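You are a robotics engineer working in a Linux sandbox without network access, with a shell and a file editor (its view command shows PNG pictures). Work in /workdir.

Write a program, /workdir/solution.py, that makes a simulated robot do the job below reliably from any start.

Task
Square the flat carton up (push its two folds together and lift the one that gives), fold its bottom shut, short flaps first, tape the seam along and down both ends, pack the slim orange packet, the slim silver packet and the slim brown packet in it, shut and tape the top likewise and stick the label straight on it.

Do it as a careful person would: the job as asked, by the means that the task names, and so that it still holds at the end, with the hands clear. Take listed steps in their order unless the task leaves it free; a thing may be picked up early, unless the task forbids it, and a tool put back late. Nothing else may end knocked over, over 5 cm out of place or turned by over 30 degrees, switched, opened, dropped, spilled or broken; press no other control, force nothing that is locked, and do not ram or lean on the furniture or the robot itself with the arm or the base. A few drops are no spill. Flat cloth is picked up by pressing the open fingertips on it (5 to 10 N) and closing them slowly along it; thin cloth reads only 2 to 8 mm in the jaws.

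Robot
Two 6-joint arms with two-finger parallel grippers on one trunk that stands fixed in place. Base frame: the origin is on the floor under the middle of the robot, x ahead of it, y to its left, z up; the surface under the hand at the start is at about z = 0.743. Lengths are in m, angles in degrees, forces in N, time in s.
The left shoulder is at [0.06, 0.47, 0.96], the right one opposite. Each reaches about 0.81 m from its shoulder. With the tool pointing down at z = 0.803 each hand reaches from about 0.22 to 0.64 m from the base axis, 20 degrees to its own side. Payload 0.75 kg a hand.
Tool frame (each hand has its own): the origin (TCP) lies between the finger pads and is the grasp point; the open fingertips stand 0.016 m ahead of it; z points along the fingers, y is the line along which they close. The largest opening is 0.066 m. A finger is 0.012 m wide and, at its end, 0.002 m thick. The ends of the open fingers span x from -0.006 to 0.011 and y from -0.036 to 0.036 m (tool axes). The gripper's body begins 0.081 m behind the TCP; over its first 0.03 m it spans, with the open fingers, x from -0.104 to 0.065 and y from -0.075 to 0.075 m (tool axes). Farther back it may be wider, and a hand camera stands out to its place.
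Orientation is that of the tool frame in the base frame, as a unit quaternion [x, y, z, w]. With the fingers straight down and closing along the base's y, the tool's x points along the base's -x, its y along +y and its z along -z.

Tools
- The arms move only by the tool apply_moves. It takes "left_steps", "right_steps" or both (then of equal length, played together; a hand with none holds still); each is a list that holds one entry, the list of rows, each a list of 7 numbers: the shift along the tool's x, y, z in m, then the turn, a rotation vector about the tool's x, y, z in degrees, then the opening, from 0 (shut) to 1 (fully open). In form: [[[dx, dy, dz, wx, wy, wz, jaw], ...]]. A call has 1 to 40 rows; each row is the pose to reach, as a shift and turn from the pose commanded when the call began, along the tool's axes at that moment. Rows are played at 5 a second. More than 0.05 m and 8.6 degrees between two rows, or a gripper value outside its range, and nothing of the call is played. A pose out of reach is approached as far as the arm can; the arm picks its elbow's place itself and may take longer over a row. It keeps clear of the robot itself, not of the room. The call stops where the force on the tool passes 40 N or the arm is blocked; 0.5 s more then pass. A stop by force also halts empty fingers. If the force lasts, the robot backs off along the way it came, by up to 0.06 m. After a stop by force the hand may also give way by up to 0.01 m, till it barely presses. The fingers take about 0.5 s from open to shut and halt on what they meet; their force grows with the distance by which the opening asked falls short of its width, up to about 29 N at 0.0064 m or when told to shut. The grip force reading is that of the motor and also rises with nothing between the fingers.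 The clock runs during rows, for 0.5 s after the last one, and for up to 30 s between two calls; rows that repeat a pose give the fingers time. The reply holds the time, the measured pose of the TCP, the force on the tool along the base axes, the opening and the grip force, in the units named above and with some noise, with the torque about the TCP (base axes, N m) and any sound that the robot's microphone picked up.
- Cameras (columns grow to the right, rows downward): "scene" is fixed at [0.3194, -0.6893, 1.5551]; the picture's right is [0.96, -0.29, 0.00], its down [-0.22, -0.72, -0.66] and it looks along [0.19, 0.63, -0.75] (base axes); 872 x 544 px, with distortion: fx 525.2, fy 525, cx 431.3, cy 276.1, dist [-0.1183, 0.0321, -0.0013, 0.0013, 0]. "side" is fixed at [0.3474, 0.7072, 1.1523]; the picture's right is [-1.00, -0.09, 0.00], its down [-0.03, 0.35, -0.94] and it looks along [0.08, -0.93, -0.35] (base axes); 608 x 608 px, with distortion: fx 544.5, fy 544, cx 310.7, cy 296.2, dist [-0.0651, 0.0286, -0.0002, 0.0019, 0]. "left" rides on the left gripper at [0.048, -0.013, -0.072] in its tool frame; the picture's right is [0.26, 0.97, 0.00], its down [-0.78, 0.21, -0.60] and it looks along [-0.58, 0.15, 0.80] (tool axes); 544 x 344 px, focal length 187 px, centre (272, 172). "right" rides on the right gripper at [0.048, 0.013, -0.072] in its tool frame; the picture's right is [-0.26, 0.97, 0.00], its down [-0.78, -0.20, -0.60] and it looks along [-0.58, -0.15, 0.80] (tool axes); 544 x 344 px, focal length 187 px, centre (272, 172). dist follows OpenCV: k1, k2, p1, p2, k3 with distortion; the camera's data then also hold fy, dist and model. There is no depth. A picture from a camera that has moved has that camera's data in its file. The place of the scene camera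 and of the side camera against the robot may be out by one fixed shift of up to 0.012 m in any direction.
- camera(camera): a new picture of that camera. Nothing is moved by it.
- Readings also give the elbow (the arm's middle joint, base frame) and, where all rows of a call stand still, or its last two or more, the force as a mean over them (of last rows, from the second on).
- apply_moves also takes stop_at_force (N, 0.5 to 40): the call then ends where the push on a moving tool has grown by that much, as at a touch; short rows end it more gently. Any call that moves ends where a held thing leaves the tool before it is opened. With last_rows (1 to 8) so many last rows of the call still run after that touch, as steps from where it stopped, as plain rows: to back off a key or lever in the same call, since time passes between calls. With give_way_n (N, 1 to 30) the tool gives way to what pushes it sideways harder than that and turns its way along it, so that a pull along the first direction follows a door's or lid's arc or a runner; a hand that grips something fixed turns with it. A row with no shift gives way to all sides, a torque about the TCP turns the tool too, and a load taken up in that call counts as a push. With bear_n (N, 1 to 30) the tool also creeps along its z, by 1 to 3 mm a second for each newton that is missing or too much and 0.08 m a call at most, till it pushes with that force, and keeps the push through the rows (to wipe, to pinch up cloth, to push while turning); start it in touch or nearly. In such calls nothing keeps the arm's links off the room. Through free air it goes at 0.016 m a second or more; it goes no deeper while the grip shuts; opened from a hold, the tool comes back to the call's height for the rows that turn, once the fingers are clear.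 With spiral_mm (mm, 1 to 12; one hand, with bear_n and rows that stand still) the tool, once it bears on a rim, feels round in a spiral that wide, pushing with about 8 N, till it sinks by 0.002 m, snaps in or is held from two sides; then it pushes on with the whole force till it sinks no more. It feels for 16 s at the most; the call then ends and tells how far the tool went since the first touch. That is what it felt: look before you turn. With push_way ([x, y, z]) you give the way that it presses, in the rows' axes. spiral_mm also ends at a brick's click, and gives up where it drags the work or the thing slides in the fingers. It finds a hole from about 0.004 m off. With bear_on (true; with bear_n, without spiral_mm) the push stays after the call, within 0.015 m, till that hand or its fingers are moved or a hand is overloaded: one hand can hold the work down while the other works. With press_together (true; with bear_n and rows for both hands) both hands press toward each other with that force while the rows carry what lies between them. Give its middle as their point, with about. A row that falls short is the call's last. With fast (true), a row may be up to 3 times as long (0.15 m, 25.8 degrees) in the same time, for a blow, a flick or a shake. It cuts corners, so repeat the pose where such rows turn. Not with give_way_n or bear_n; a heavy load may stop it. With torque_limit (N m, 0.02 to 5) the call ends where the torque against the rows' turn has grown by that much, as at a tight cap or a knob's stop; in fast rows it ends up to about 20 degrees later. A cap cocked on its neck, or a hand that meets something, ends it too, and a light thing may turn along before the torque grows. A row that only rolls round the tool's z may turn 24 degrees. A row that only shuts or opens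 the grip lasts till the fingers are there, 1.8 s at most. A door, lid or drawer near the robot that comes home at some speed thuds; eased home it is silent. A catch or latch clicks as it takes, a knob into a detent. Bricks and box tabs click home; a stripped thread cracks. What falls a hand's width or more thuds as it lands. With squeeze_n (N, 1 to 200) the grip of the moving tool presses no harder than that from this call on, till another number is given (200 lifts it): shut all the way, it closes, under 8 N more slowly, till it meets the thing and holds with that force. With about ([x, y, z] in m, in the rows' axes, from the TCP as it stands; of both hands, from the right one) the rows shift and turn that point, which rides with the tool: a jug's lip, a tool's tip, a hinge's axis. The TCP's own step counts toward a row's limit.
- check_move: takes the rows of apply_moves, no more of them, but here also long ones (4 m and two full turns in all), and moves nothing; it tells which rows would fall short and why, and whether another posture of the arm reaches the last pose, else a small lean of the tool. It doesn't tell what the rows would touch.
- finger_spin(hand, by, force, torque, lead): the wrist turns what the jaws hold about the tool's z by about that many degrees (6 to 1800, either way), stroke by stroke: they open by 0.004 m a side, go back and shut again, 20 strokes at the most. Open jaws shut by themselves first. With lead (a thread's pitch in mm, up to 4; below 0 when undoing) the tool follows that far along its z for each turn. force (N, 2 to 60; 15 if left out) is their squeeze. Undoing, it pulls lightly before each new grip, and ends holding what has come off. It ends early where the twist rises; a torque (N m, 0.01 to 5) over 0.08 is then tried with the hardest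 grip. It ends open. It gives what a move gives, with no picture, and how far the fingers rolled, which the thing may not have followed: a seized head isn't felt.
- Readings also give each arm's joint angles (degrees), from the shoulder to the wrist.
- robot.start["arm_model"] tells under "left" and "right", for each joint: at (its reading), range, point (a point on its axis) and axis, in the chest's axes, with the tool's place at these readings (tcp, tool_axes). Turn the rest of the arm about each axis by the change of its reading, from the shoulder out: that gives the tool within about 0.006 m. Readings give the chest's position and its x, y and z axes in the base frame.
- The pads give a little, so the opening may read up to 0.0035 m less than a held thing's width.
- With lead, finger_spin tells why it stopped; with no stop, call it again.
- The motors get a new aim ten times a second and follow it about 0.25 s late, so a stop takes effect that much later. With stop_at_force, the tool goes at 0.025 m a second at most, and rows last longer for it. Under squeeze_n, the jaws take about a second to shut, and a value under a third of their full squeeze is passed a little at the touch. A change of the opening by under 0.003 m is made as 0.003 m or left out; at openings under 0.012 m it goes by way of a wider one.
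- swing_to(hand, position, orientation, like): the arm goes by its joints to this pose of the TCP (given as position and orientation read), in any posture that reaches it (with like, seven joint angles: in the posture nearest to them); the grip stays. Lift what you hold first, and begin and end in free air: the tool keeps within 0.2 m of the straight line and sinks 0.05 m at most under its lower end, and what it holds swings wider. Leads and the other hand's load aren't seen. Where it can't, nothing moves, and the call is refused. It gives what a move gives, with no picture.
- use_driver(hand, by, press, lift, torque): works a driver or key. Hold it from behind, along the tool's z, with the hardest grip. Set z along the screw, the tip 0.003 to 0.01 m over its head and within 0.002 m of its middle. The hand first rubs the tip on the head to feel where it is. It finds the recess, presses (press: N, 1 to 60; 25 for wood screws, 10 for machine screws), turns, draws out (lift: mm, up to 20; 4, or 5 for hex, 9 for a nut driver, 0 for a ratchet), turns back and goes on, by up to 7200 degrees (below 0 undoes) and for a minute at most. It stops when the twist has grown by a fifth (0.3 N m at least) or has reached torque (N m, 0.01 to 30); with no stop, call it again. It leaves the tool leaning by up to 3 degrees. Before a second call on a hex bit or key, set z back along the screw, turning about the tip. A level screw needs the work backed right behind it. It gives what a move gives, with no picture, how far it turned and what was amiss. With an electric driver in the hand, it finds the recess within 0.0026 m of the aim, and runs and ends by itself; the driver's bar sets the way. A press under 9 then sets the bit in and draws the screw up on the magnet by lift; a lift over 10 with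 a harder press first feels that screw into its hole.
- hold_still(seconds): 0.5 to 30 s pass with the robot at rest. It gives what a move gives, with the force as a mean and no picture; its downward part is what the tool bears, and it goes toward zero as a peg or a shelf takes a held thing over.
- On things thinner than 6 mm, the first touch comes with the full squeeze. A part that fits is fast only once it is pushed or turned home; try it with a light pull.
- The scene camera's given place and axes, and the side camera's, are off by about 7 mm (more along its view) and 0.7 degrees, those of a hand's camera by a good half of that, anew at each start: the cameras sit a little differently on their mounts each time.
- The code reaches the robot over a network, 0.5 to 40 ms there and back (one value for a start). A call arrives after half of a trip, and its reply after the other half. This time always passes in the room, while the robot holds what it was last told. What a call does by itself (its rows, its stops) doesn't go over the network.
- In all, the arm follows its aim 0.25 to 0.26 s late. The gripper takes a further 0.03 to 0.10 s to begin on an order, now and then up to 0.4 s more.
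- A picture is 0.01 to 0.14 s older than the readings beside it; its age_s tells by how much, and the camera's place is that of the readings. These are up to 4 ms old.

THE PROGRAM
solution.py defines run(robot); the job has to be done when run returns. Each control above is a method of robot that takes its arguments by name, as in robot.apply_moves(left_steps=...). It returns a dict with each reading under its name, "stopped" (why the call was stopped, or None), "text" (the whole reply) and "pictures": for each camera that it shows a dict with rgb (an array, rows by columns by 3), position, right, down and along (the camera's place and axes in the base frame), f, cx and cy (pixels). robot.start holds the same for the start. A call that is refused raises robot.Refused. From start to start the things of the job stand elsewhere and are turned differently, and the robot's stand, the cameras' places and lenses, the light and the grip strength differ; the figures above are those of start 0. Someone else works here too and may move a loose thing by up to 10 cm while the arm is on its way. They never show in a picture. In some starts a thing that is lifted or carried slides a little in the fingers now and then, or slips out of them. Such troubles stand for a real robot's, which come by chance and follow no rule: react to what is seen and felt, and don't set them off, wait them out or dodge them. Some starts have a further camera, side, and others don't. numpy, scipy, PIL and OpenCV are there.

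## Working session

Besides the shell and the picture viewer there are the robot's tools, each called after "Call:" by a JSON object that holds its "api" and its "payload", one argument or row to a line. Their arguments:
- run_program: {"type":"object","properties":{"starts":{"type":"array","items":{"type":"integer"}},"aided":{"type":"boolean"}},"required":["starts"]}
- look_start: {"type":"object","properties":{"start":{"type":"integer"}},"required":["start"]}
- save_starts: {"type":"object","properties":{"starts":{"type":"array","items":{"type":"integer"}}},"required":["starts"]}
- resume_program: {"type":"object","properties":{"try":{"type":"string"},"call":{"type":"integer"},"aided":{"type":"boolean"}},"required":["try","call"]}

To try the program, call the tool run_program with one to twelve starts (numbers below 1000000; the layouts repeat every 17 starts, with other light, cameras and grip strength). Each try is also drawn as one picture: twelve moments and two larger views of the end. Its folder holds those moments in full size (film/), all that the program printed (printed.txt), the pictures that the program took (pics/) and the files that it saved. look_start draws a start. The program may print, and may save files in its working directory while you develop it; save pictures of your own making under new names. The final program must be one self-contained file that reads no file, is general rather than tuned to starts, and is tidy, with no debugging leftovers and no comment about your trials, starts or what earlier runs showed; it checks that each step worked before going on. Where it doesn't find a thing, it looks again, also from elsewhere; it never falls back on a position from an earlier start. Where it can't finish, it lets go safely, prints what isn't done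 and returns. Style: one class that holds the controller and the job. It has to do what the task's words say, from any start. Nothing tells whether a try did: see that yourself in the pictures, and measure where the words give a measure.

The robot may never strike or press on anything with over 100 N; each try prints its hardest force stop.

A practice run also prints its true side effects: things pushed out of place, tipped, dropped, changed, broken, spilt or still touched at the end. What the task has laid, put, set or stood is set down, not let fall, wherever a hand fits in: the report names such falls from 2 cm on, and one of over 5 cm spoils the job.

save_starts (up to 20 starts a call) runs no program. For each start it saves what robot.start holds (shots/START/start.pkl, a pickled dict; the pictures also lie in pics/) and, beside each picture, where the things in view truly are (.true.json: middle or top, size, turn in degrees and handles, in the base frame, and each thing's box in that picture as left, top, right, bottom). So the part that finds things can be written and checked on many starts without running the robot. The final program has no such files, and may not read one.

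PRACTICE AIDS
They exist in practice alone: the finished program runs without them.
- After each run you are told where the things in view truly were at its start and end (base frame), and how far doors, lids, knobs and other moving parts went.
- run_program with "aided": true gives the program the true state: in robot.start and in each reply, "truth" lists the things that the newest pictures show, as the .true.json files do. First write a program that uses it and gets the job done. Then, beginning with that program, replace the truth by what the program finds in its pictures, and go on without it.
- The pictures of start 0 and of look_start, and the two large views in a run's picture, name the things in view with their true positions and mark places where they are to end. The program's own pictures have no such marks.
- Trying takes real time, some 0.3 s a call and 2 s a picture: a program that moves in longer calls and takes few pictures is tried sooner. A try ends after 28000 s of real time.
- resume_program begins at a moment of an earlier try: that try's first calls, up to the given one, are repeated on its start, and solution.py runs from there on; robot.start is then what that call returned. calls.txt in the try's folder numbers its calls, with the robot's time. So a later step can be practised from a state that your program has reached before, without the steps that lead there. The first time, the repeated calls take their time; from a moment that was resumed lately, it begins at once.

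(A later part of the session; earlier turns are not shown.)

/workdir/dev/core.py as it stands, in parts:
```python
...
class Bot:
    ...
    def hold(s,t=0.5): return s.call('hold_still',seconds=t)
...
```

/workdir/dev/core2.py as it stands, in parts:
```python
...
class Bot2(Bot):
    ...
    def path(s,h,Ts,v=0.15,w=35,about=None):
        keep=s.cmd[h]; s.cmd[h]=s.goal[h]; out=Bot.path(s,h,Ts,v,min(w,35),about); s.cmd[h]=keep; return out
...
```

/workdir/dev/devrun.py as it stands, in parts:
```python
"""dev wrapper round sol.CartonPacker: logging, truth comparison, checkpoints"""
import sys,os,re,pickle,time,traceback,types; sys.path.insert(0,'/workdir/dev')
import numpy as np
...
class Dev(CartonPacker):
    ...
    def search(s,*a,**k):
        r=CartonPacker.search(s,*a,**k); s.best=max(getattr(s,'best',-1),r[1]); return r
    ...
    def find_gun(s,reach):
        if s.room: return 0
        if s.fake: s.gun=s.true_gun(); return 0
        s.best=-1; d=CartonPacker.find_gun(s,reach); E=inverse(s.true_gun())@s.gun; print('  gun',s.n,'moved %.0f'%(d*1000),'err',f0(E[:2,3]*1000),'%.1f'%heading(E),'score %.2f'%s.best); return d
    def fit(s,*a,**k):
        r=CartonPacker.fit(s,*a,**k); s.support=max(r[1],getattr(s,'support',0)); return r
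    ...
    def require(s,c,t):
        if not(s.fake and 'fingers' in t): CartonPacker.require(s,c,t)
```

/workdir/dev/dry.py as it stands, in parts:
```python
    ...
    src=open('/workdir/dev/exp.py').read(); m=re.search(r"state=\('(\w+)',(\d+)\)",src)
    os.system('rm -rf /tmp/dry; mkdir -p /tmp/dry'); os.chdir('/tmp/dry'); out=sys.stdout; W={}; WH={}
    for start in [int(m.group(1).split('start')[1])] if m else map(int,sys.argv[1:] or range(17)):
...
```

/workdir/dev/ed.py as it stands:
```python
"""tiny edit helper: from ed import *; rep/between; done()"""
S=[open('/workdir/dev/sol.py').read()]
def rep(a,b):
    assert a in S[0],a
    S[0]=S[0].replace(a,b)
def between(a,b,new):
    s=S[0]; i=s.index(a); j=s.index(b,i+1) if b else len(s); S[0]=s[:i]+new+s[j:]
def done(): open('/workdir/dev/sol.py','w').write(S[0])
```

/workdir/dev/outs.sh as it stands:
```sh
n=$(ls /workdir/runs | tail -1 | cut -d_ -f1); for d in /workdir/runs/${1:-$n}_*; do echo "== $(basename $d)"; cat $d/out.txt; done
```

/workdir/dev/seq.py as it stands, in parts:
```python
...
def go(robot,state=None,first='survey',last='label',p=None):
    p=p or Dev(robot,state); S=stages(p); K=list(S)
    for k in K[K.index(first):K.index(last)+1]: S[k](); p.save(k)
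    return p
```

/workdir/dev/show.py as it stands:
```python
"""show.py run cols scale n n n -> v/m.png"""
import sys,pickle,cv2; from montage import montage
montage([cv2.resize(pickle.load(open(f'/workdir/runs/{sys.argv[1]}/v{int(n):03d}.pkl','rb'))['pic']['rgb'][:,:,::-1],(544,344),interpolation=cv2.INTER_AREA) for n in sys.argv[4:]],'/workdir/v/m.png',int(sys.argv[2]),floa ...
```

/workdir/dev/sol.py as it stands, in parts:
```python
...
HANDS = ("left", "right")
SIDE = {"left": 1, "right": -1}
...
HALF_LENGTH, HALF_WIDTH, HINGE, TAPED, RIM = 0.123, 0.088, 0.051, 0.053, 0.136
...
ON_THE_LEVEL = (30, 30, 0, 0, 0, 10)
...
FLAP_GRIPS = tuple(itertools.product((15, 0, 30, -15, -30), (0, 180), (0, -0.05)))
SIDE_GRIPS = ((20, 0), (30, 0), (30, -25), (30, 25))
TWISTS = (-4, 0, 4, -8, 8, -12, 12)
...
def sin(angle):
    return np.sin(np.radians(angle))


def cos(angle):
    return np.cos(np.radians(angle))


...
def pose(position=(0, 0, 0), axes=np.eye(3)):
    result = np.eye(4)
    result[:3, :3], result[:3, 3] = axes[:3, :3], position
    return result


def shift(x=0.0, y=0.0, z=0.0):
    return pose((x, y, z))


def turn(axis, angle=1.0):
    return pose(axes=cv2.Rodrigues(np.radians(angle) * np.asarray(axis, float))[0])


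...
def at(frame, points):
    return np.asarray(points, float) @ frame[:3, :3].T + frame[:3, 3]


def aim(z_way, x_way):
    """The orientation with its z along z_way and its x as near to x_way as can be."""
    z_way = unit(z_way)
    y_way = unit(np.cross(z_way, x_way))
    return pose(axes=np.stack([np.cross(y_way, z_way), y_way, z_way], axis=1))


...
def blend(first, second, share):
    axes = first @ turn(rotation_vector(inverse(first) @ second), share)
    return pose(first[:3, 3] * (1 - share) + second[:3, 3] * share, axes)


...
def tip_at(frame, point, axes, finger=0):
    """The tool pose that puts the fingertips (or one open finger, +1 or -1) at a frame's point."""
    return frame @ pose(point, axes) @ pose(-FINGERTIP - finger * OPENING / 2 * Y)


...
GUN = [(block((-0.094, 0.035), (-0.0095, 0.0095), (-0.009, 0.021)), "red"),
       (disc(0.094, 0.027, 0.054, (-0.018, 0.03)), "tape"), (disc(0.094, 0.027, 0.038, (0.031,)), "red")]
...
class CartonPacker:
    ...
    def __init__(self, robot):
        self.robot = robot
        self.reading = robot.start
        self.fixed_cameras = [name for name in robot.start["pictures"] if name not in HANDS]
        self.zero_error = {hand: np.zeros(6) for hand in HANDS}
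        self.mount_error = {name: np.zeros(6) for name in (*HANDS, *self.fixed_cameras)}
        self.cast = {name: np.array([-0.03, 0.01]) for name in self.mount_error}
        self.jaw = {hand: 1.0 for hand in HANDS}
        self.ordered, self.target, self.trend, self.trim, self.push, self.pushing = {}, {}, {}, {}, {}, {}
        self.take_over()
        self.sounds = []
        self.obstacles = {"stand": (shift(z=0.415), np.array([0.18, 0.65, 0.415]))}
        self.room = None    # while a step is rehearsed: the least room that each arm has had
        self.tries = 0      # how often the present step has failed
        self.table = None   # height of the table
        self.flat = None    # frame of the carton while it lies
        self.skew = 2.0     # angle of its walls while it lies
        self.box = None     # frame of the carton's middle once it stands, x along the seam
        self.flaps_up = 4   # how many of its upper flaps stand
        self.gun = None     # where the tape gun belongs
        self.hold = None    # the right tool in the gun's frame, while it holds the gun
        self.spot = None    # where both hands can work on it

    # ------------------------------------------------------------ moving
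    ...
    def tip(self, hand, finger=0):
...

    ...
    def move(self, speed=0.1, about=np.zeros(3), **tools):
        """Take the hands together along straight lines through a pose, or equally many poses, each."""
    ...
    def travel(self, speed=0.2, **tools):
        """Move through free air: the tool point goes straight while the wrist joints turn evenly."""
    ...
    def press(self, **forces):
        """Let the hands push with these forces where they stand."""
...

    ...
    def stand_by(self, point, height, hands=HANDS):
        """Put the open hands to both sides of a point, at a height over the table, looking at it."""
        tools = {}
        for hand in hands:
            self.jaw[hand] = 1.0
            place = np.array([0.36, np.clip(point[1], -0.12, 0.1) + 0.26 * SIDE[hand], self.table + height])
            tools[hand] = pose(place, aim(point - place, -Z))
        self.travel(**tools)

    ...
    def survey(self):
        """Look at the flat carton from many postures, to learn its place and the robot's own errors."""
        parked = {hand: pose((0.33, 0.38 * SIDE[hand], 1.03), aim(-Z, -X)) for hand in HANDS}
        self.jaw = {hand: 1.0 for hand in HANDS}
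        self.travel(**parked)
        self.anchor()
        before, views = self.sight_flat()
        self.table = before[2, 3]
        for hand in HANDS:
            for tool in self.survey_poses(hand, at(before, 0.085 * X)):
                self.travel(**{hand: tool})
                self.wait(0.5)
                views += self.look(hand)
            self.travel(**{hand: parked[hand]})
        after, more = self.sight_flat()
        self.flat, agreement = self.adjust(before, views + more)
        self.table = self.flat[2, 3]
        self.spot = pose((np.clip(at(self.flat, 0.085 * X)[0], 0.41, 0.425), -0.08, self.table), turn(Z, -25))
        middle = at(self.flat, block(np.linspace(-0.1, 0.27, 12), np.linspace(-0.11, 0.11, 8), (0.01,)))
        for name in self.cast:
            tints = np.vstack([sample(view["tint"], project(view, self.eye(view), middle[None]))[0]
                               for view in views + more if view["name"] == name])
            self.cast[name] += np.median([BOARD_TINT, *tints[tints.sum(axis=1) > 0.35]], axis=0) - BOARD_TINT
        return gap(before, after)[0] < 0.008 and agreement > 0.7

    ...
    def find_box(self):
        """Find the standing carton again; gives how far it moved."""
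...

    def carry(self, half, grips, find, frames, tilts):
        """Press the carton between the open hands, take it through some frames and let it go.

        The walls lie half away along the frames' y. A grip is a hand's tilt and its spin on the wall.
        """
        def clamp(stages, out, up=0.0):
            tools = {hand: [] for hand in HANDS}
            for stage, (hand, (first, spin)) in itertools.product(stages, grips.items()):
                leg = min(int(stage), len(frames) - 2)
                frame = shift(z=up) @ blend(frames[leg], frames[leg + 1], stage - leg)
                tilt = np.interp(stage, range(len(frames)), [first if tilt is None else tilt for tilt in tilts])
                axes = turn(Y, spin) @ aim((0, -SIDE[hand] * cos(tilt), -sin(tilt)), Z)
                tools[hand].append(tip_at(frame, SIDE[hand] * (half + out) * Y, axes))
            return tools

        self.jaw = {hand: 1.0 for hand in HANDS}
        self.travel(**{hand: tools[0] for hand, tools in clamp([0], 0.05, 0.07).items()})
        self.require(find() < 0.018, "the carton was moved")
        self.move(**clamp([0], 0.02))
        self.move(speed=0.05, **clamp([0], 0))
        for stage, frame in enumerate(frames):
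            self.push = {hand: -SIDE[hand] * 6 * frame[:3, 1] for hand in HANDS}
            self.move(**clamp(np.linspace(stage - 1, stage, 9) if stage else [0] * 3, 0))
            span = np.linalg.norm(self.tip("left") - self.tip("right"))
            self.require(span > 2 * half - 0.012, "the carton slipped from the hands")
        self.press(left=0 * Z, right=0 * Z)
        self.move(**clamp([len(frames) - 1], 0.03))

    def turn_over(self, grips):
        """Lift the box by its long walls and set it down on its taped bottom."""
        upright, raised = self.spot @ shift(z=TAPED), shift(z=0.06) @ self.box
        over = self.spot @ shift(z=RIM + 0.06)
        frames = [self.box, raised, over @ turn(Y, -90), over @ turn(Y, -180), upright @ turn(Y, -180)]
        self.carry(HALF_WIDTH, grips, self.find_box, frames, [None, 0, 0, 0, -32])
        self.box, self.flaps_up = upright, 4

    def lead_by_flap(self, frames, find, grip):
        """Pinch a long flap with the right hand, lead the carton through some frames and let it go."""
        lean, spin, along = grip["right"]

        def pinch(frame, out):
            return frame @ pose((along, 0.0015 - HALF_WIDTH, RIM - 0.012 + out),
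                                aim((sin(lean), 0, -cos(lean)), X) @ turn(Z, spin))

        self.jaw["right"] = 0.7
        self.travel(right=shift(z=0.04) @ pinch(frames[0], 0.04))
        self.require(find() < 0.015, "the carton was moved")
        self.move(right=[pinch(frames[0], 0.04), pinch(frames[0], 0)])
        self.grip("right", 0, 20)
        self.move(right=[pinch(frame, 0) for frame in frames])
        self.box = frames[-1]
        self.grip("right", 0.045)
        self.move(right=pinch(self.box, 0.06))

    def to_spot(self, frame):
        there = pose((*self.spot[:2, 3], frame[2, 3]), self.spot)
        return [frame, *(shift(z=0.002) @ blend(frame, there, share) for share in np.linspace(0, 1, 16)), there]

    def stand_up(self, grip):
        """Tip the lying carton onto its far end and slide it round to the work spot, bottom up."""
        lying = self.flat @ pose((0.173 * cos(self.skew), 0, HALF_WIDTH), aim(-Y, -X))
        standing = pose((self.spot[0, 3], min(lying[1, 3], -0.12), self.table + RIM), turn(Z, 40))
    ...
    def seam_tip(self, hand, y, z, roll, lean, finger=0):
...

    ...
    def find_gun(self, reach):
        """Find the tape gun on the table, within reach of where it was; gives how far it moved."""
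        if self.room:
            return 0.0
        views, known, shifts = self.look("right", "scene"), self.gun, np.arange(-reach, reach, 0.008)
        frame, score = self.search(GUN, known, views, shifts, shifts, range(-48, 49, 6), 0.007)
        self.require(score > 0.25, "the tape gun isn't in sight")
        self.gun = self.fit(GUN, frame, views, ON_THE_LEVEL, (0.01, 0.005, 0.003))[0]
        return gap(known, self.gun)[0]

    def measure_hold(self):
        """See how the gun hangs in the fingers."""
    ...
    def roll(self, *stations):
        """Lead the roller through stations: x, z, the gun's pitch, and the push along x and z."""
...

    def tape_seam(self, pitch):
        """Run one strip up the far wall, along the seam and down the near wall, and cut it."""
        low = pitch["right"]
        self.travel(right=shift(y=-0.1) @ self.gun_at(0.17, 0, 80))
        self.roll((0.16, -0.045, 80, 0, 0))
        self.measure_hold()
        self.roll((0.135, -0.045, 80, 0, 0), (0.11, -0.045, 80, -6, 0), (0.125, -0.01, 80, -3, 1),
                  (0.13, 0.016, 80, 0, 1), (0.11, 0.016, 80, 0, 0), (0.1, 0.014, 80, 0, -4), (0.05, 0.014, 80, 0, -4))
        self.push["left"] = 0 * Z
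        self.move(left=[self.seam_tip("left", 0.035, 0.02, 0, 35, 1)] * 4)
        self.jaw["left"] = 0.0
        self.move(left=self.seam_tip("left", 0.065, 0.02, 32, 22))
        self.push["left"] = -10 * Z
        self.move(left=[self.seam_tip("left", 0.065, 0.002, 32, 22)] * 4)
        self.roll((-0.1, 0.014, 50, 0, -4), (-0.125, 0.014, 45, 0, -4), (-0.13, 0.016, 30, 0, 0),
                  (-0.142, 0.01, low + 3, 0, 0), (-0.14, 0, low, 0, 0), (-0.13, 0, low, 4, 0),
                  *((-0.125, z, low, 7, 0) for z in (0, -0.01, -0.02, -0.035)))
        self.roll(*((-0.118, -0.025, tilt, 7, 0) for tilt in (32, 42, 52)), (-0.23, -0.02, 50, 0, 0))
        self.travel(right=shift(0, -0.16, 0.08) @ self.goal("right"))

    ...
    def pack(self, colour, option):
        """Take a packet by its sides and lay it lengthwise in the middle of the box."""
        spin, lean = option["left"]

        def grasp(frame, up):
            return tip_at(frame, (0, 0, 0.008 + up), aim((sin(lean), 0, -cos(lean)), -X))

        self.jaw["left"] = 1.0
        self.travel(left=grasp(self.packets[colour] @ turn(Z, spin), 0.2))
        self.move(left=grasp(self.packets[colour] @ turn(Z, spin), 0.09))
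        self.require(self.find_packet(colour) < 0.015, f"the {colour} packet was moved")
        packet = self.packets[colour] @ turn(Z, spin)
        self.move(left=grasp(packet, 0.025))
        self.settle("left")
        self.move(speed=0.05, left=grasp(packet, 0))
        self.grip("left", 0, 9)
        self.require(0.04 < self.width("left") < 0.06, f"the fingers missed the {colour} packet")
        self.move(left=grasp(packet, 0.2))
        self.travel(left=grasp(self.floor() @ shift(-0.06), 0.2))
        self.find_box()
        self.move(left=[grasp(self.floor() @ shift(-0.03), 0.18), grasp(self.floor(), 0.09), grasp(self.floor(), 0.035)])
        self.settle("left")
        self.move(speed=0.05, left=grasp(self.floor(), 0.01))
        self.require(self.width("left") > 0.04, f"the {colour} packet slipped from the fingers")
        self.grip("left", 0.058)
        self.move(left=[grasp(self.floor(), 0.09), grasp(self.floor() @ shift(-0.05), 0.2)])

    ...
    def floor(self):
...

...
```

View /workdir/v/m.png

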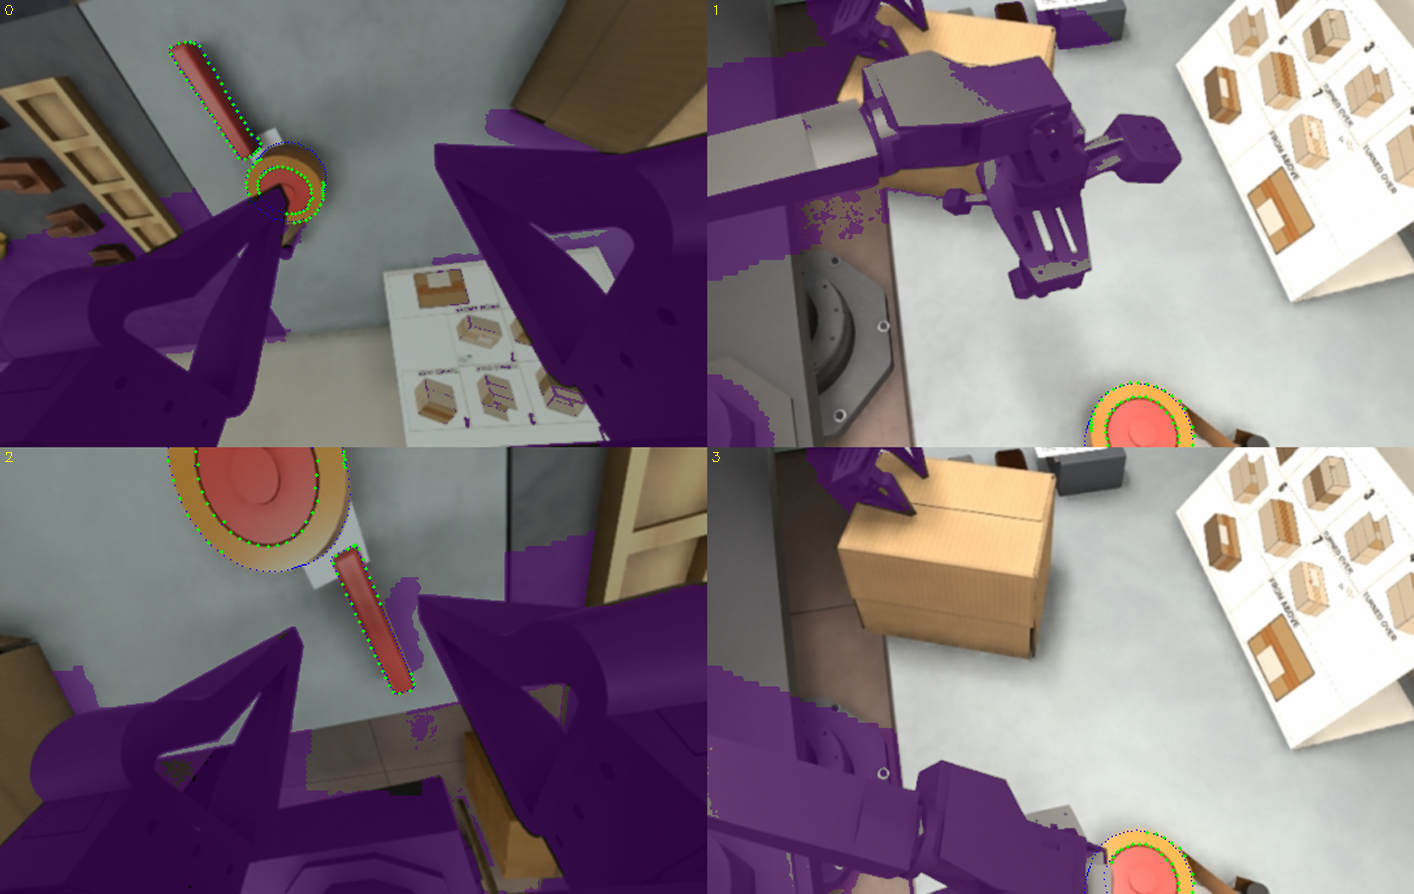

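```bash
cd /workdir/dev; cat > /tmp/e.py <<'EOF'
import sys; sys.path.insert(0,'/workdir/dev')
from ed import *
rep('''        frame, score = self.search(GUN, known, views, shifts, shifts, range(-48, 49, 6), 0.007)
        self.require(score > 0.25, "the tape gun isn't in sight")
        self.gun = self.fit(GUN, frame, views, ON_THE_LEVEL, (0.01, 0.005, 0.003))[0]
''','''        frame = self.search(GUN, known, views, shifts, shifts, range(-48, 49, 6), 0.007)[0]
        frame, support = self.fit(GUN, frame, views, ON_THE_LEVEL, (0.01, 0.005, 0.003))
        self.require(support > 30, "the tape gun isn't in sight")
        self.gun = frame
''')
done()
EOF
python /tmp/e.py; sed -i "s/s.best=-1; d=CartonPacker.find_gun(s,reach)/s.best=-1; s.support=0; d=CartonPacker.find_gun(s,reach)/; s/'%.1f'%heading(E),'score %.2f'%s.best)/'%.1f'%heading(E),'score %.2f'%s.best,s.support)/" devrun.py
cat > exp.py <<'EOF'
from seq import *
def run(robot): go(robot,state=('046_start0',166),first='gun')
EOF
sed -n '160,168p' ../runs/046_start0/calls.txt | cut -c1-100
```

```text
160 280.8 s apply_moves
161 282.3 s apply_moves
162 284.3 s apply_moves
163 289.3 s apply_moves
164 289.3 s camera
165 289.4 s camera
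166 289.4 s camera
167 294.2 s apply_moves
168 294.3 s camera
```

Call:
{"api": "resume_program", "payload": {
  "try": "046_start0",
  "call": 166,
  "aided": true
}}

```text
start 0: the program ran to its end; ended at 453 s after 91 calls; force stops 0; side effects: parcel packet is still touched; picture: runs/047_start0/film.png
truly, at the start (base frame, m): flat carton middle [0.492, -0.134, 0.744], turned -95.0 degrees; slim orange packet middle [0.389, 0.081, 0.754], turned -105.0 degrees; flat carton inside top [0.447, -0.13, 0.831], turned -95.0 degrees; slim silver packet middle [0.479, 0.113, 0.754], turned -95.0 degrees; slim brown packet middle [0.564, 0.106, 0.754], turned -97.0 degrees; label middle [0.655, 0.112, 0.818], turned -95.0 degrees; flat carton left bottom flap middle [0.405, -0.091, 0.751], turned to 0.0 degrees (shut 90.0, open 0.0); flat carton front bottom flap middle [0.398, -0.125, 0.744], turned to 0.0 degrees (shut 90.0, open 0.0); flat carton back bottom flap middle [0.383, -0.295, 0.754], turned to 0.0 degrees (shut 90.0, open 0.0); flat carton left wall middle [0.495, -0.099, 0.751], turned to 2.0 degrees (shut 90.0, open 0.0); flat carton right bottom flap middle [0.383, -0.33, 0.747], turned to -0.0 degrees (shut 90.0, open 0.0); flat carton back wall middle [0.476, -0.303, 0.754], turned to 178.0 degrees (shut 90.0, open 0.0); flat carton left top flap middle [0.584, -0.107, 0.751], turned to 0.0 degrees (shut 90.0, open 0.0); flat carton right wall middle [0.473, -0.338, 0.747], turned to 2.0 degrees (shut 90.0, open 0.0); flat carton front top flap middle [0.585, -0.142, 0.744], turned to 0.0 degrees (shut 90.0, open 0.0); flat carton back top flap middle [0.57, -0.312, 0.754], turned to 0.0 degrees (shut 90.0, open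 0.0)
truly, at the end (base frame, m): flat carton middle [0.415, -0.106, 0.795], turned -10.0 degrees; slim orange packet middle [0.363, -0.053, 0.96], turned -26.0 degrees; slim silver packet middle [0.479, 0.113, 0.754], turned -95.0 degrees; slim brown packet middle [0.564, 0.106, 0.754], turned -97.0 degrees; label middle [0.655, 0.112, 0.818], turned -95.0 degrees; flat carton back top flap middle [0.38, -0.275, 0.889], turned to 1.0 degrees (shut 90.0, open 0.0); flat carton front top flap middle [0.415, -0.106, 0.889], turned to -0.0 degrees (shut 90.0, open 0.0); flat carton left top flap middle [0.278, -0.169, 0.885], turned to 0.2 degrees (shut 90.0, open 0.0); flat carton back wall middle [0.38, -0.276, 0.795], turned to 88.8 degrees (shut 90.0, open 0.0); flat carton right top flap middle [0.517, -0.213, 0.885], turned to -0.2 degrees (shut 90.0, open 0.0); flat carton left wall middle [0.277, -0.169, 0.795], turned to 91.2 degrees (shut 90.0, open 0.0); flat carton front bottom flap middle [0.407, -0.148, 0.745], turned to 90.1 degrees (shut 90.0, open 0.0); flat carton back bottom flap middle [0.388, -0.233, 0.745], turned to 90.2 degrees (shut 90.0, open 0.0); flat carton left bottom flap middle [0.32, -0.177, 0.748], turned to 89.9 degrees (shut 90.0, open 0.0); flat carton right wall middle [0.517, -0.213, 0.795], turned to 91.2 degrees (shut 90.0, open 0.0); flat carton right bottom flap middle [0.475, -0.204, 0.748], turned to 89.9 degrees (shut 90.0, open 0.0)
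truly, parts that move: flat carton left bottom flap turns from 90 (shut) to 0 (open) degrees: 0 at the start, 0 to 153.3 on the way, 89.9 at the end; flat carton front bottom flap turns from 90 (shut) to 0 (open) degrees: 0 at the start, -9 to 90.3 on the way, 90.1 at the end; flat carton back bottom flap turns from 90 (shut) to 0 (open) degrees: 0 at the start, -16 to 90.4 on the way, 90.2 at the end; flat carton left wall turns from 90 (shut) to 0 (open) degrees: 2 at the start, 2 to 91.6 on the way, 91.2 at the end; flat carton right bottom flap turns from 90 (shut) to 0 (open) degrees: -0 at the start, -0 to 148.3 on the way, 89.9 at the end; flat carton back wall turns from 90 (shut) to 0 (open) degrees: 178 at the start, 88.4 to 178 on the way, 88.8 at the end; flat carton left top flap turns from 90 (shut) to 0 (open) degrees: 0 at the start, 0 to 0.2 on the way, 0.2 at the end; flat carton right wall turns from 90 (shut) to 0 (open) degrees: 2 at the start, 2 to 91.6 on the way, 91.2 at the end
ire
    raise RuntimeError(trouble)
RuntimeError: the left hand can't get there
```

```bash
cd /workdir/dev; sh outs.sh
```

```text
== 047_start0
  gun 169 moved 138 err 2,-0 0.2 score 0.44 137
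  > take_gun [-4, -12] room 1.0 0.7
  gun 172 moved 2 err 0,1 -0.6 score 0.25 83
  hold 182 0,0,-7 sag 46 roller err 2,4,0 rot 0.1,-0.3,0.6 n 86
CK 182 gun t 318.6 c 0.455,-0.021,0.879 y152 t90 w91 b93,92,90,90 t0,-0,-0,4
  > tape_seam [12, 12] room 1.0 1.0
  hold 187 -2,1,-8 sag 44 roller err 5,1,1 rot 1.7,-1.7,0.5 n 120
   >> 198 roll:974 move heard: snap
  > put_gun_back [-4, -8] room 1.0 0.7
  box 226 moved 4 err 1,-1 0.5 score 0.66 at 0.425,-0.099 -26
CK 226 tape t 399.5 c 0.455,-0.023,0.879 y153 t90 w91 b93,91,90,90 t0,-0,-1,2
  > turn_over [(20, 0), (30, 25)] room 1.0 1.0
  box 230 moved 1 err 1,-0 0.5 score 0.69 at 0.425,-0.098 -26
  box 244 moved 4 err -1,4 -0.5 score 0.63 at 0.423,-0.083 -27
CK 244 over t 430.3 c 0.454,-0.011,0.818 y-26 t98 w91 b90,90,90,90 t0,-0,-0,1
  > pack orange [(0, 24), (0, 20)] room 1.0 1.0
  > pack orange [(0, 24), (0, 20)] room 1.0 1.0
  box 257 moved 107 err -3,1 -0.8 score 0.47 at 0.406,-0.189 -11
EXC ['go:36', '<lambda>:33', 'pack:30', 'perform:395', 'pack:1022', 'move:442', 'solve:45', 'solve:371', 'require:97', 'require:376'] RuntimeError: the left hand can't get there
```

```bash
cd /workdir/runs/047_start0; grep -E "roller" log.txt | cut -c5-100; grep -E "carry|pack|view_box" log.txt | grep -v look | sed 's/ w[0-9]* b.*//' | cut -c1-150; cd ../../dev; python show.py 047_start0 3 0.9 224 225 226 242 243 244
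```

```text
roller (0.16, -0.045, 80, 0, 0) 159,-0,-42
roller (0.135, -0.045, 80, 0, 0) 137,5,-44
roller (0.11, -0.045, 80, -6, 0) 136,7,-42
roller (0.125, -0.01, 80, -3, 1) 135,11,-3
roller (0.13, 0.016, 80, 0, 1) 144,8,22
roller (0.11, 0.016, 80, 0, 0) 122,8,17
roller (0.1, 0.014, 80, 0, -4) 118,7,14
roller (0.05, 0.014, 80, 0, -4) 66,5,14
roller (-0.1, 0.014, 50, 0, -4) -91,-4,14
roller (-0.125, 0.014, 45, 0, -4) -117,-2,14
roller (-0.13, 0.016, 30, 0, 0) -124,2,23
roller (-0.142, 0.01, 15, 0, 0) -138,0,17
roller (-0.14, 0, 12, 0, 0) -135,0,7
roller (-0.13, 0, 12, 4, 0) -127,4,9
roller (-0.125, 0, 12, 7, 0) -99,1,15
roller (-0.125, -0.01, 12, 7, 0) -97,4,15
roller (-0.125, -0.02, 12, 7, 0) -94,4,14
roller (-0.125, -0.035, 12, 7, 0) -93,3,14
roller (-0.118, -0.025, 32, 7, 0) -76,-1,13
roller (-0.118, -0.025, 42, 7, 0) -69,-2,13
roller (-0.118, -0.025, 52, 7, 0) -64,-2,14
roller (-0.23, -0.02, 50, 0, 0) -237,-1,-22
227 carry:792 travel | l e 2,2,3 F -3,2,0 w66 | r e 0,-1,-2 F -0,0,1 w66 | c 0.455,-0.023,0.879 y153 t90
231 carry:794 move | l e 1,1,4 F -4,3,2 w66 | r e 0,-1,-0 F -2,-1,2 w66 | c 0.455,-0.023,0.879 y153 t90
232 carry:795 move | l e 2,1,3 F -4,5,1 w66 | r e 0,-2,-1 F -3,-3,1 w66 | c 0.454,-0.022,0.879 y153 t90
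233 carry:798 move | l e 4,1,2 F 6,5,0 w66 | r e 1,-2,-2 F -5,-8,1 w66 | c 0.454,-0.021,0.879 y153 t90
234 carry:798 move | l e -2,-0,-4 F 5,2,0 w66 | r e 1,-0,0 F -1,-3,1 w66 | c 0.451,-0.021,0.927 y153 t91
235 carry:798 move | l e -1,-0,-4 F 7,2,-2 w66 | r e -1,1,-2 F -3,-7,-4 w66 | c 0.461,-0.006,0.932 y148 t90
236 carry:798 move | l e -1,1,-2 F 8,1,-2 w66 | r e 1,0,1 F 0,-3,-3 w66 | c 0.455,-0.003,0.943 y-25 t88
237 carry:798 move | l e 5,4,2 F -2,9,1 w66 | r e 2,-0,1 F -4,-6,2 w66 | c 0.463,-0.004,0.809 y-25 t90
238 carry:801 press | l e 7,3,1 F -0,2,1 w66 | r e 1,-0,-0 F -2,-2,2 w66 | c 0.463,-0.004,0.809 y-25 t90
239 carry:802 move | l e 1,2,-1 F 5,-3,-2 w66 | r e -1,2,2 F 1,1,-2 w66 | c 0.454,-0.011,0.818 y-26 t98
247 pack:1010 travel | l e -0,1,0 F -3,3,-1 w66 | c 0.454,-0.011,0.818 y-26 t98
248 pack:1011 move | l e -1,1,-1 F -1,-1,1 w66 | c 0.454,-0.011,0.818 y-26 t98
250 pack:1014 move | l e -1,-1,-0 F 1,1,1 w66 | c 0.454,-0.011,0.818 y-26 t98
251 pack:1016 move | l e -1,0,0 F -0,0,0 w66 | c 0.454,-0.011,0.818 y-26 t98
252 pack:1017 grip | l e 0,0,-1 F 0,1,1 w51 | c 0.454,-0.011,0.818 y-26 t98
253 pack:1019 move | l e -1,0,-3 F 1,0,-2 w51 | c 0.455,-0.005,0.795 y-25 t90
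254 pack:1020 travel | l e 1,4,1 F -2,7,-2 w51 | c 0.415,-0.106,0.795 y-10 t90
```

View /workdir/v/m.png

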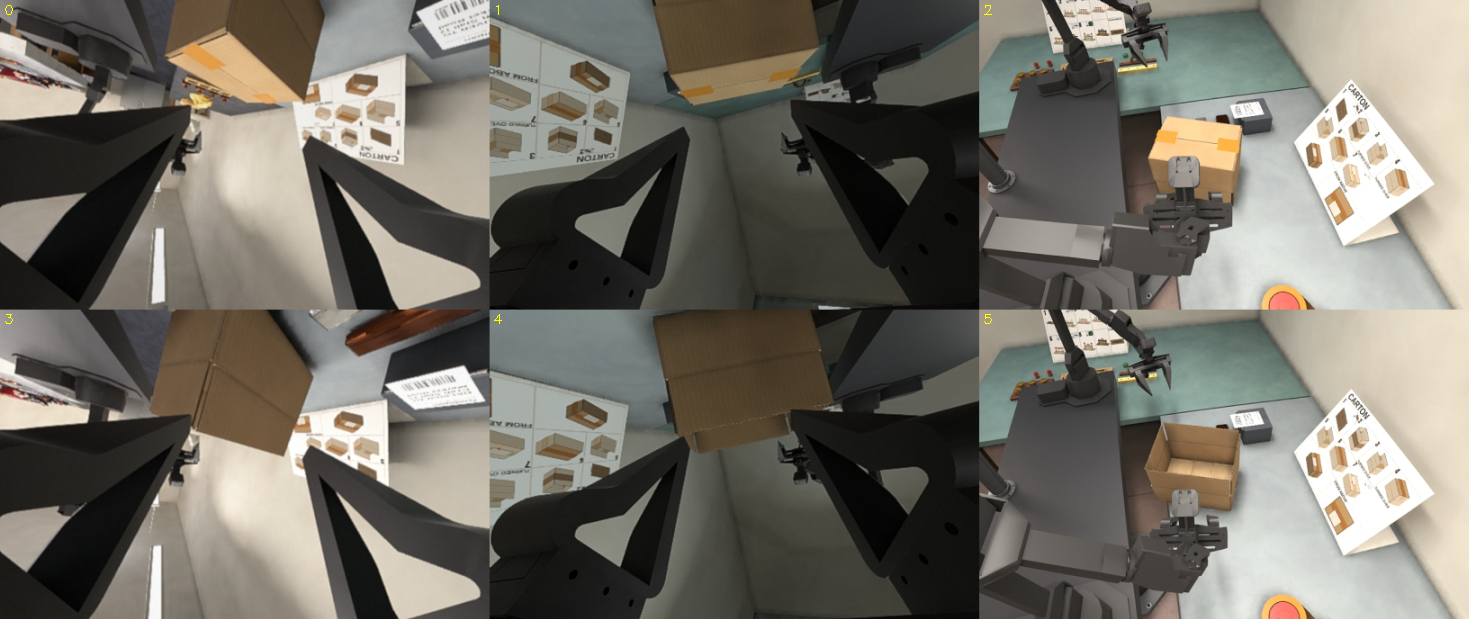

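```bash
cd /workdir/dev
cat > /tmp/e.py <<'EOF'
import sys; sys.path.insert(0,'/workdir/dev')
from ed import *
between('        self.roll((0.135, -0.045, 80, 0, 0)','        self.push["left"] = 0 * Z\n        self.move(left=[self.seam_tip("left", 0.035, 0.02','''        self.roll((0.135, -0.045, 80, 0, 0), (0.11, -0.045, 80, -6, 0), (0.125, -0.01, 80, -3, 1),
                  (0.13, 0.016, 80, 0, 1), (0.105, 0.016, 80, 0, 0))
        self.measure_hold()
        self.roll((0.115, 0.014, 80, 0, -6), (0.06, 0.014, 80, 0, -6))
''')
between('        self.roll((-0.1, 0.014, 50','        self.roll(*((-0.118','''        self.roll((-0.1, 0.014, 50, 0, -7), (-0.12, 0.014, 45, 0, -7), (-0.13, 0.016, 30, 0, 0),
                  (-0.143, 0.01, low + 3, 0, 0))
        self.measure_hold()
        self.roll((-0.142, -0.006, low, 0, 0), (-0.133, -0.006, low, 4, 0),
                  *((-0.127, z, low, 7, 0) for z in (-0.006, -0.02, -0.04)))
''')
rep('tools[hand] = pose(place, aim(point - place, -Z))','tools[hand] = pose(place, aim(point - place, -Z) @ turn(Y, 10))')
between('    def carry(','    def lead_by_flap','''    def turn_over(self, grips):
        """Press the box between the open hands, slide it to the clearing and set it down on its taped bottom.

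        A grip is a hand's tilt at first, and its spin on the long wall.
        """
        frames = [self.box] + [self.clearing @ shift(z=height) @ turn(Y, -angle) for height, angle in
                               ((RIM + 0.002, 0), (RIM + 0.06, 0), (RIM + 0.06, 90), (0.15, 180), (TAPED - 0.003, 180))]

        def clamp(stages, out, up=0.0):
            tools = {hand: [] for hand in HANDS}
            for stage, (hand, (first, spin)) in itertools.product(stages, grips.items()):
                leg = min(int(stage), len(frames) - 2)
                frame = shift(z=up) @ blend(frames[leg], frames[leg + 1], stage - leg)
                tilt = np.interp(stage, range(len(frames)), (first, 15, 0, 0, 0, -32))
                axes = turn(Y, spin) @ aim((0, -SIDE[hand] * cos(tilt), -sin(tilt)), Z)
                tools[hand].append(tip_at(frame, SIDE[hand] * (HALF_WIDTH + out) * Y, axes))
            return tools

        self.jaw = {hand: 1.0 for hand in HANDS}
        self.travel(**{hand: tools[0] for hand, tools in clamp([0], 0.05, 0.07).items()})
        self.require(self.find_box() < 0.018, "the box was moved")
        self.move(**clamp([0], 0.02))
        self.move(speed=0.05, **clamp([0], 0))
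        for stage, frame in enumerate(frames):
            self.push = {hand: -SIDE[hand] * 8 * frame[:3, 1] for hand in HANDS}
            self.move(**clamp(np.linspace(stage - 1, stage, 9) if stage else [0] * 4, 0))
            span = np.linalg.norm(self.tip("left") - self.tip("right"))
            self.require(span > 2 * HALF_WIDTH - 0.015, "the box slipped from the hands")
        self.press(left=0 * Z, right=0 * Z)
        self.box, self.flaps_up = self.clearing @ shift(z=TAPED), 4
        self.move(**clamp([len(frames) - 1], 0.03, 0.01))

''')
rep('SIDE_GRIPS = ((20, 0), (30, 0), (30, -25), (30, 25))','SIDE_GRIPS = tuple(itertools.product((20, 30, 40), (0, 25, -25)))')
rep('''        self.spot = pose((np.clip(at(self.flat, 0.085 * X)[0], 0.41, 0.425), -0.08, self.table), turn(Z, -25))
''','''        x, y = np.clip(at(self.flat, 0.085 * X)[:2], (0.41, -0.17), (0.425, -0.08))
        self.spot, self.clearing = pose((x, -0.08, self.table), turn(Z, -25)), pose((x, y, self.table), turn(Z, -10))
''')
rep('''        self.spot = None    # where both hands can work on it
''','''        self.spot = None    # where both hands can work on the box
        self.clearing = None  # where there is room to turn it over
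''')
rep('''        self.move(left=grasp(packet, 0.2))
        self.travel(left=grasp(self.floor() @ shift(-0.06), 0.2))
''','''        self.move(left=[grasp(packet, 0.21), grasp(self.floor() @ shift(-0.06), 0.2)])
''')
rep('''        self.gun = frame
''','''        self.gun = frame
        self.obstacles["tape roll"] = (frame @ shift(0.094, 0.027), np.array([0.05, 0.05, 0.035]))
''')
done()
EOF
python /tmp/e.py; sed -i "s/if s.fake: s.gun=s.true_gun(); return 0/if s.fake: s.gun=s.true_gun(); s.obstacles['tape roll']=(s.gun@shift(.094,.027),np.array([.05,.05,.035])); return 0/" devrun.py
echo "from seq import *
def run(robot): go(robot)" > exp.py; cat > pdry.sh <<'EOF'
# parallel dry run
for g in "0 1 2" "3 4 5" "6 7 8" "9 10 11" "12 13" "14 15 16"; do ( OMP_NUM_THREADS=1 python /workdir/dev/dry.py $g > /tmp/dry_$(echo $g | cut -d' ' -f1 | xargs printf %02d).txt 2>&1 ) & done; wait; cat /tmp/dry_??.txt | grep -v '^$'
EOF
sed -i "s#os.system('rm -rf /tmp/dry; mkdir -p /tmp/dry'); os.chdir('/tmp/dry')#D='/tmp/dry/'+(sys.argv+['a'])[1]; os.system(f'rm -rf {D}; mkdir -p {D}'); os.chdir(D)#" dry.py; nproc; time sh pdry.sh | sed -E 's/\[\([^]]*\)\]//g' | cut -c1-330
```

```text
2
0 | ok | 780 | pack brown  l@1013 far room -99.0 1.0 | stick_label [20, 20] l@1080 q6 room 0.3 1.0
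1 | ok | 761 | pack brown  l@1019 obst room -0.5 1.0 | stick_label:1082 left jump
2 | ok | 745 | stick_label [25, 20] l@1085 q4 room 0.3 1.0 | stick_label:1082 left jump
3 | ok | 757 | pack brown  l@1019 obst room -1.3 1.0
4 | ok | 774 | pack brown  l@1019 obst room -0.3 1.0
5 | ok | 750; 
6 | ok | 756 | turn_over  l@803 obst room 0.4 1.0 | pack brown  l@1019 obst room -1.5 1.0
7 | ok | 765 | pack brown  l@1019 obst room -0.3 1.0
8 | ok | 771 | pack brown  l@1019 obst room 0.1 1.0 | stick_label:1082 left jump
turn_over l dummy-label 803 - 6:3
open_up l finger-packet 705 - 7:1
square_up l finger-packet 741 - 7:1
9 | ok | 759 | pack brown  l@1019 obst room -0.5 1.0
10 | ok | 744 | pack brown  l@1019 obst room -0.5 1.0
11 | ok | 754 | pack brown  l@1019 obst room -0.4 1.0 | stick_label:1082 left jump
12 | ok | 767 | pack brown  l@1019 obst room -0.9 1.0
13 | ok | 751 | stick_label [20, 20] l@1092 obst room 0.4 1.0
open_up r finger-gun 705 - 13:-11
turn_over l dummy-label 799 - 13:3
14 | the work is out of reach['perform:395', 'require:377'] | 137 | square_up [5, 10] r@739 far room 0.6 -99.0
15 | ok | 738 | stick_label:1082 left jump
16 | ok | 751 | stick_label [20, 20] l@1092 obst room 0.3 1.0
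stick_label l rail-plate 1092 - 16:4
real	1m20.995s
user	2m40.253s
sys	0m0.675s
```

```bash
cd /workdir/dev; cat > exp.py <<'EOF'
from seq import *
def run(robot):
    p=Dev(robot,('046_start0',166)); p.clearing=pose((.425,-.17,p.table),turn(Z,-10)); go(robot,p=p,first='gun')
EOF
```

```text
(no output)
```

Call:
{"api": "resume_program", "payload": {
  "try": "046_start0",
  "call": 166,
  "aided": true
}}

```text
start 0: the program ran to its end; ended at 663 s after 219 calls; force stops 0; side effects: parcel back top is still touched; parcel front top is still touched; picture: runs/048_start0/film.png
truly, at the start (base frame, m): flat carton middle [0.492, -0.134, 0.744], turned -95.0 degrees; slim orange packet middle [0.389, 0.081, 0.754], turned -105.0 degrees; flat carton inside top [0.447, -0.13, 0.831], turned -95.0 degrees; slim silver packet middle [0.479, 0.113, 0.754], turned -95.0 degrees; slim brown packet middle [0.564, 0.106, 0.754], turned -97.0 degrees; label middle [0.655, 0.112, 0.818], turned -95.0 degrees; flat carton left bottom flap middle [0.405, -0.091, 0.751], turned to 0.0 degrees (shut 90.0, open 0.0); flat carton front bottom flap middle [0.398, -0.125, 0.744], turned to 0.0 degrees (shut 90.0, open 0.0); flat carton back bottom flap middle [0.383, -0.295, 0.754], turned to 0.0 degrees (shut 90.0, open 0.0); flat carton left wall middle [0.495, -0.099, 0.751], turned to 2.0 degrees (shut 90.0, open 0.0); flat carton right bottom flap middle [0.383, -0.33, 0.747], turned to -0.0 degrees (shut 90.0, open 0.0); flat carton back wall middle [0.476, -0.303, 0.754], turned to 178.0 degrees (shut 90.0, open 0.0); flat carton left top flap middle [0.584, -0.107, 0.751], turned to 0.0 degrees (shut 90.0, open 0.0); flat carton right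 wall middle [0.473, -0.338, 0.747], turned to 2.0 degrees (shut 90.0, open 0.0); flat carton front top flap middle [0.585, -0.142, 0.744], turned to 0.0 degrees (shut 90.0, open 0.0); flat carton back top flap middle [0.57, -0.312, 0.754], turned to 0.0 degrees (shut 90.0, open 0.0)
truly, at the end (base frame, m): flat carton middle [0.481, 0.005, 0.795], turned -30.0 degrees; slim orange packet middle [0.468, -0.039, 0.761], turned -44.0 degrees; slim silver packet middle [0.415, -0.124, 0.761], turned -30.0 degrees; slim brown packet middle [0.439, -0.083, 0.771], turned -30.0 degrees; label middle [0.655, 0.112, 0.818], turned -95.0 degrees; flat carton back top flap middle [0.399, -0.139, 0.888], turned to 10.1 degrees (shut 90.0, open 0.0); flat carton front top flap middle [0.477, -0.002, 0.888], turned to 10.1 degrees (shut 90.0, open 0.0); flat carton left top flap middle [0.369, -0.031, 0.852], turned to 76.1 degrees (shut 90.0, open 0.0); flat carton back wall middle [0.395, -0.146, 0.795], turned to 90.0 degrees (shut 90.0, open 0.0); flat carton right top flap middle [0.508, -0.11, 0.852], turned to 76.1 degrees (shut 90.0, open 0.0); flat carton back bottom flap middle [0.416, -0.109, 0.745], turned to 90.1 degrees (shut 90.0, open 0.0); flat carton front bottom flap middle [0.46, -0.033, 0.745], turned to 90.1 degrees (shut 90.0, open 0.0); flat carton right wall middle [0.544, -0.131, 0.795], turned to 89.9 degrees (shut 90.0, open 0.0); flat carton right bottom flap middle [0.506, -0.109, 0.748], turned to 89.8 degrees (shut 90.0, open 0.0); label feeder middle [0.68, 0.11, 0.78], turned -95.0 degrees
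truly, parts that move: flat carton left bottom flap turns from 90 (shut) to 0 (open) degrees: 0 at the start, 0 to 93.2 on the way, 89.8 at the end; flat carton front bottom flap turns from 90 (shut) to 0 (open) degrees: 0 at the start, 0 to 90.3 on the way, 90.1 at the end; flat carton back bottom flap turns from 90 (shut) to 0 (open) degrees: 0 at the start, 0 to 90.4 on the way, 90.1 at the end; flat carton left wall turns from 90 (shut) to 0 (open) degrees: 2 at the start, 2 to 91.2 on the way, 89.9 at the end; flat carton right bottom flap turns from 90 (shut) to 0 (open) degrees: -0 at the start, -0 to 91.6 on the way, 89.8 at the end; flat carton back wall turns from 90 (shut) to 0 (open) degrees: 178 at the start, 88.8 to 178 on the way, 90 at the end; flat carton left top flap turns from 90 (shut) to 0 (open) degrees: 0 at the start, 0 to 125.6 on the way, 76.1 at the end; flat carton right wall turns from 90 (shut) to 0 (open) degrees: 2 at the start, 2 to 91.2 on the way, 89.9 at the end
aise RuntimeError(trouble)
RuntimeError: the long flaps catch on the short ones
```

```bash
cd /workdir/dev; sh outs.sh; grep -E "roller" ../runs/048*/log.txt | cut -c5-100 | head -22
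```

```text
== 048_start0
  gun 169 moved 138 err 1,-0 0.1 score 0.43 134
  > take_gun [-4, -12] room 1.0 0.7
  gun 172 moved 2 err 0,1 -0.4 score 0.25 84
  hold 181 -1,1,-8 sag 45 roller err 1,3,0 rot 0.5,-0.4,0.4 n 81
CK 181 gun t 317.7 c 0.455,-0.021,0.879 y152 t90 w91 b93,92,90,90 t0,-0,-0,4
  > tape_seam [12, 12] room 1.0 1.0
  hold 186 -2,1,-8 sag 44 roller err 4,1,3 rot -0.0,-1.7,0.6 n 116
  hold 194 -4,1,-8 sag 44 roller err 4,1,2 rot 0.3,-1.9,0.5 n 118
  hold 206 -3,1,-8 sag 41 roller err -0,-5,8 rot -0.9,-3.6,-0.5 n 99
   >> 213 roll:973 move heard: snap
  > put_gun_back [-4, -8] room 1.0 0.6
  box 229 moved 3 err 1,-1 0.6 score 0.76 at 0.426,-0.098 -26
CK 229 tape t 397.7 c 0.456,-0.022,0.879 y153 t90 w91 b93,91,90,90 t0,-0,-0,2
  > turn_over [(20, 0), (20, 0)] room 1.0 1.0
  box 233 moved 0 err 1,-1 1.0 score 0.75 at 0.426,-0.098 -26
  box 248 moved 20 err -3,0 -0.1 score 0.78 at 0.445,-0.171 -10
  > place_box [(15, 0, 0), (15, 0, 0)] room 1.0 1.0
  box 252 moved 2 err -3,-1 0.4 score 0.80 at 0.445,-0.172 -10
  box 262 moved 5 err -1,0 -0.9 score 0.85 at 0.426,-0.085 -26
CK 262 over t 449.7 c 0.455,-0.009,0.795 y-25 t90 w91 b90,90,90,90 t-0,1,-0,-0
  > pack orange [(0, 28), (0, 20)] room 1.0 1.0
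  > pack orange [(0, 28), (0, 20)] room 1.0 1.0
  box 274 moved 0 err -1,0 -0.1 score 0.62 at 0.426,-0.086 -25
  box 284 moved 1 err -1,-1 -0.4 score 0.83 at 0.426,-0.086 -25
  > shove 1 [0, 180] room 1.0 0.9
  box 293 moved 6 err -1,-0 -0.4 score 0.83 at 0.428,-0.081 -26
CK 293 orange t 506.3 c 0.459,-0.005,0.795 y-26 t90 w91 b90,90,90,90 t-0,1,-0,-0
  > pack silver [(0, 28), (0, 20)] room 1.0 1.0
  > pack silver [(0, 28), (0, 20)] room 1.0 1.0
  box 308 moved 0 err -1,-0 0.0 score 0.58 at 0.429,-0.081 -26
  box 320 moved 0 err -1,-0 -0.4 score 0.85 at 0.429,-0.081 -26
  > shove -1 [0, 180] room 1.0 1.0
  box 329 moved 0 err -0,0 -0.3 score 0.85 at 0.429,-0.081 -26
CK 329 silver t 566.0 c 0.459,-0.005,0.795 y-26 t90 w91 b90,90,90,90 t-0,1,-0,-0
  > pack brown [(0, 20), (0, 20)] l@1013 far room -99.0 1.0
  > rake brown [35, 25] room 0.8 1.0
  > pack brown [(0, 28), (0, 20)] room 1.0 1.0
  box 347 moved 0 err -1,0 -0.0 score 0.62 at 0.429,-0.081 -26
  box 359 moved 1 err -1,0 -0.5 score 0.83 at 0.429,-0.080 -26
CK 359 brown t 620.7 c 0.460,-0.004,0.795 y-26 t90 w91 b90,90,90,90 t-0,1,-0,-0
  > fold_short_flaps [0, 0] room 1.0 1.0
  box 363 moved 1 err -2,0 -0.2 score 0.50 at 0.428,-0.080 -26
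  box 378 moved 7 err -1,-0 -1.0 score 0.47 at 0.431,-0.073 -25
CK 378 short2 t 653.7 c 0.459,0.004,0.795 y-24 t90 w91 b90,90,90,90 t76,76,-0,-0
  > fold_long_flaps [0, 0] room 1.0 1.0
  box 382 moved 0 err -1,-0 -1.0 score 0.32 at 0.431,-0.073 -25
EXC ['go:36', 'long:18', 'perform:396', 'fold_long_flaps:902', 'require:97', 'require:377'] RuntimeError: the long flaps catch on the short ones
roller (0.16, -0.045, 80, 0, 0) 159,2,-44
roller (0.135, -0.045, 80, 0, 0) 136,5,-45
roller (0.11, -0.045, 80, -6, 0) 137,7,-43
roller (0.125, -0.01, 80, -3, 1) 135,13,-4
roller (0.13, 0.016, 80, 0, 1) 145,7,21
roller (0.105, 0.016, 80, 0, 0) 120,7,16
roller (0.115, 0.014, 80, 0, -6) 112,6,14
roller (0.06, 0.014, 80, 0, -6) 60,-1,14
roller (-0.1, 0.014, 50, 0, -7) -96,-3,13
roller (-0.12, 0.014, 45, 0, -7) -117,-3,13
roller (-0.13, 0.016, 30, 0, 0) -140,-0,10
roller (-0.143, 0.01, 15, 0, 0) -150,-0,2
roller (-0.142, -0.006, 12, 0, 0) -139,6,-5
roller (-0.133, -0.006, 12, 4, 0) -133,-1,-15
roller (-0.127, -0.006, 12, 7, 0) -134,-0,-24
roller (-0.127, -0.02, 12, 7, 0) -135,-2,-38
roller (-0.127, -0.04, 12, 7, 0) -135,-0,-59
roller (-0.118, -0.025, 32, 7, 0) -136,-6,-45
roller (-0.118, -0.025, 42, 7, 0) -138,-7,-41
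roller (-0.118, -0.025, 52, 7, 0) -144,-7,-37
roller (-0.23, -0.02, 50, 0, 0) -250,-10,-26
```

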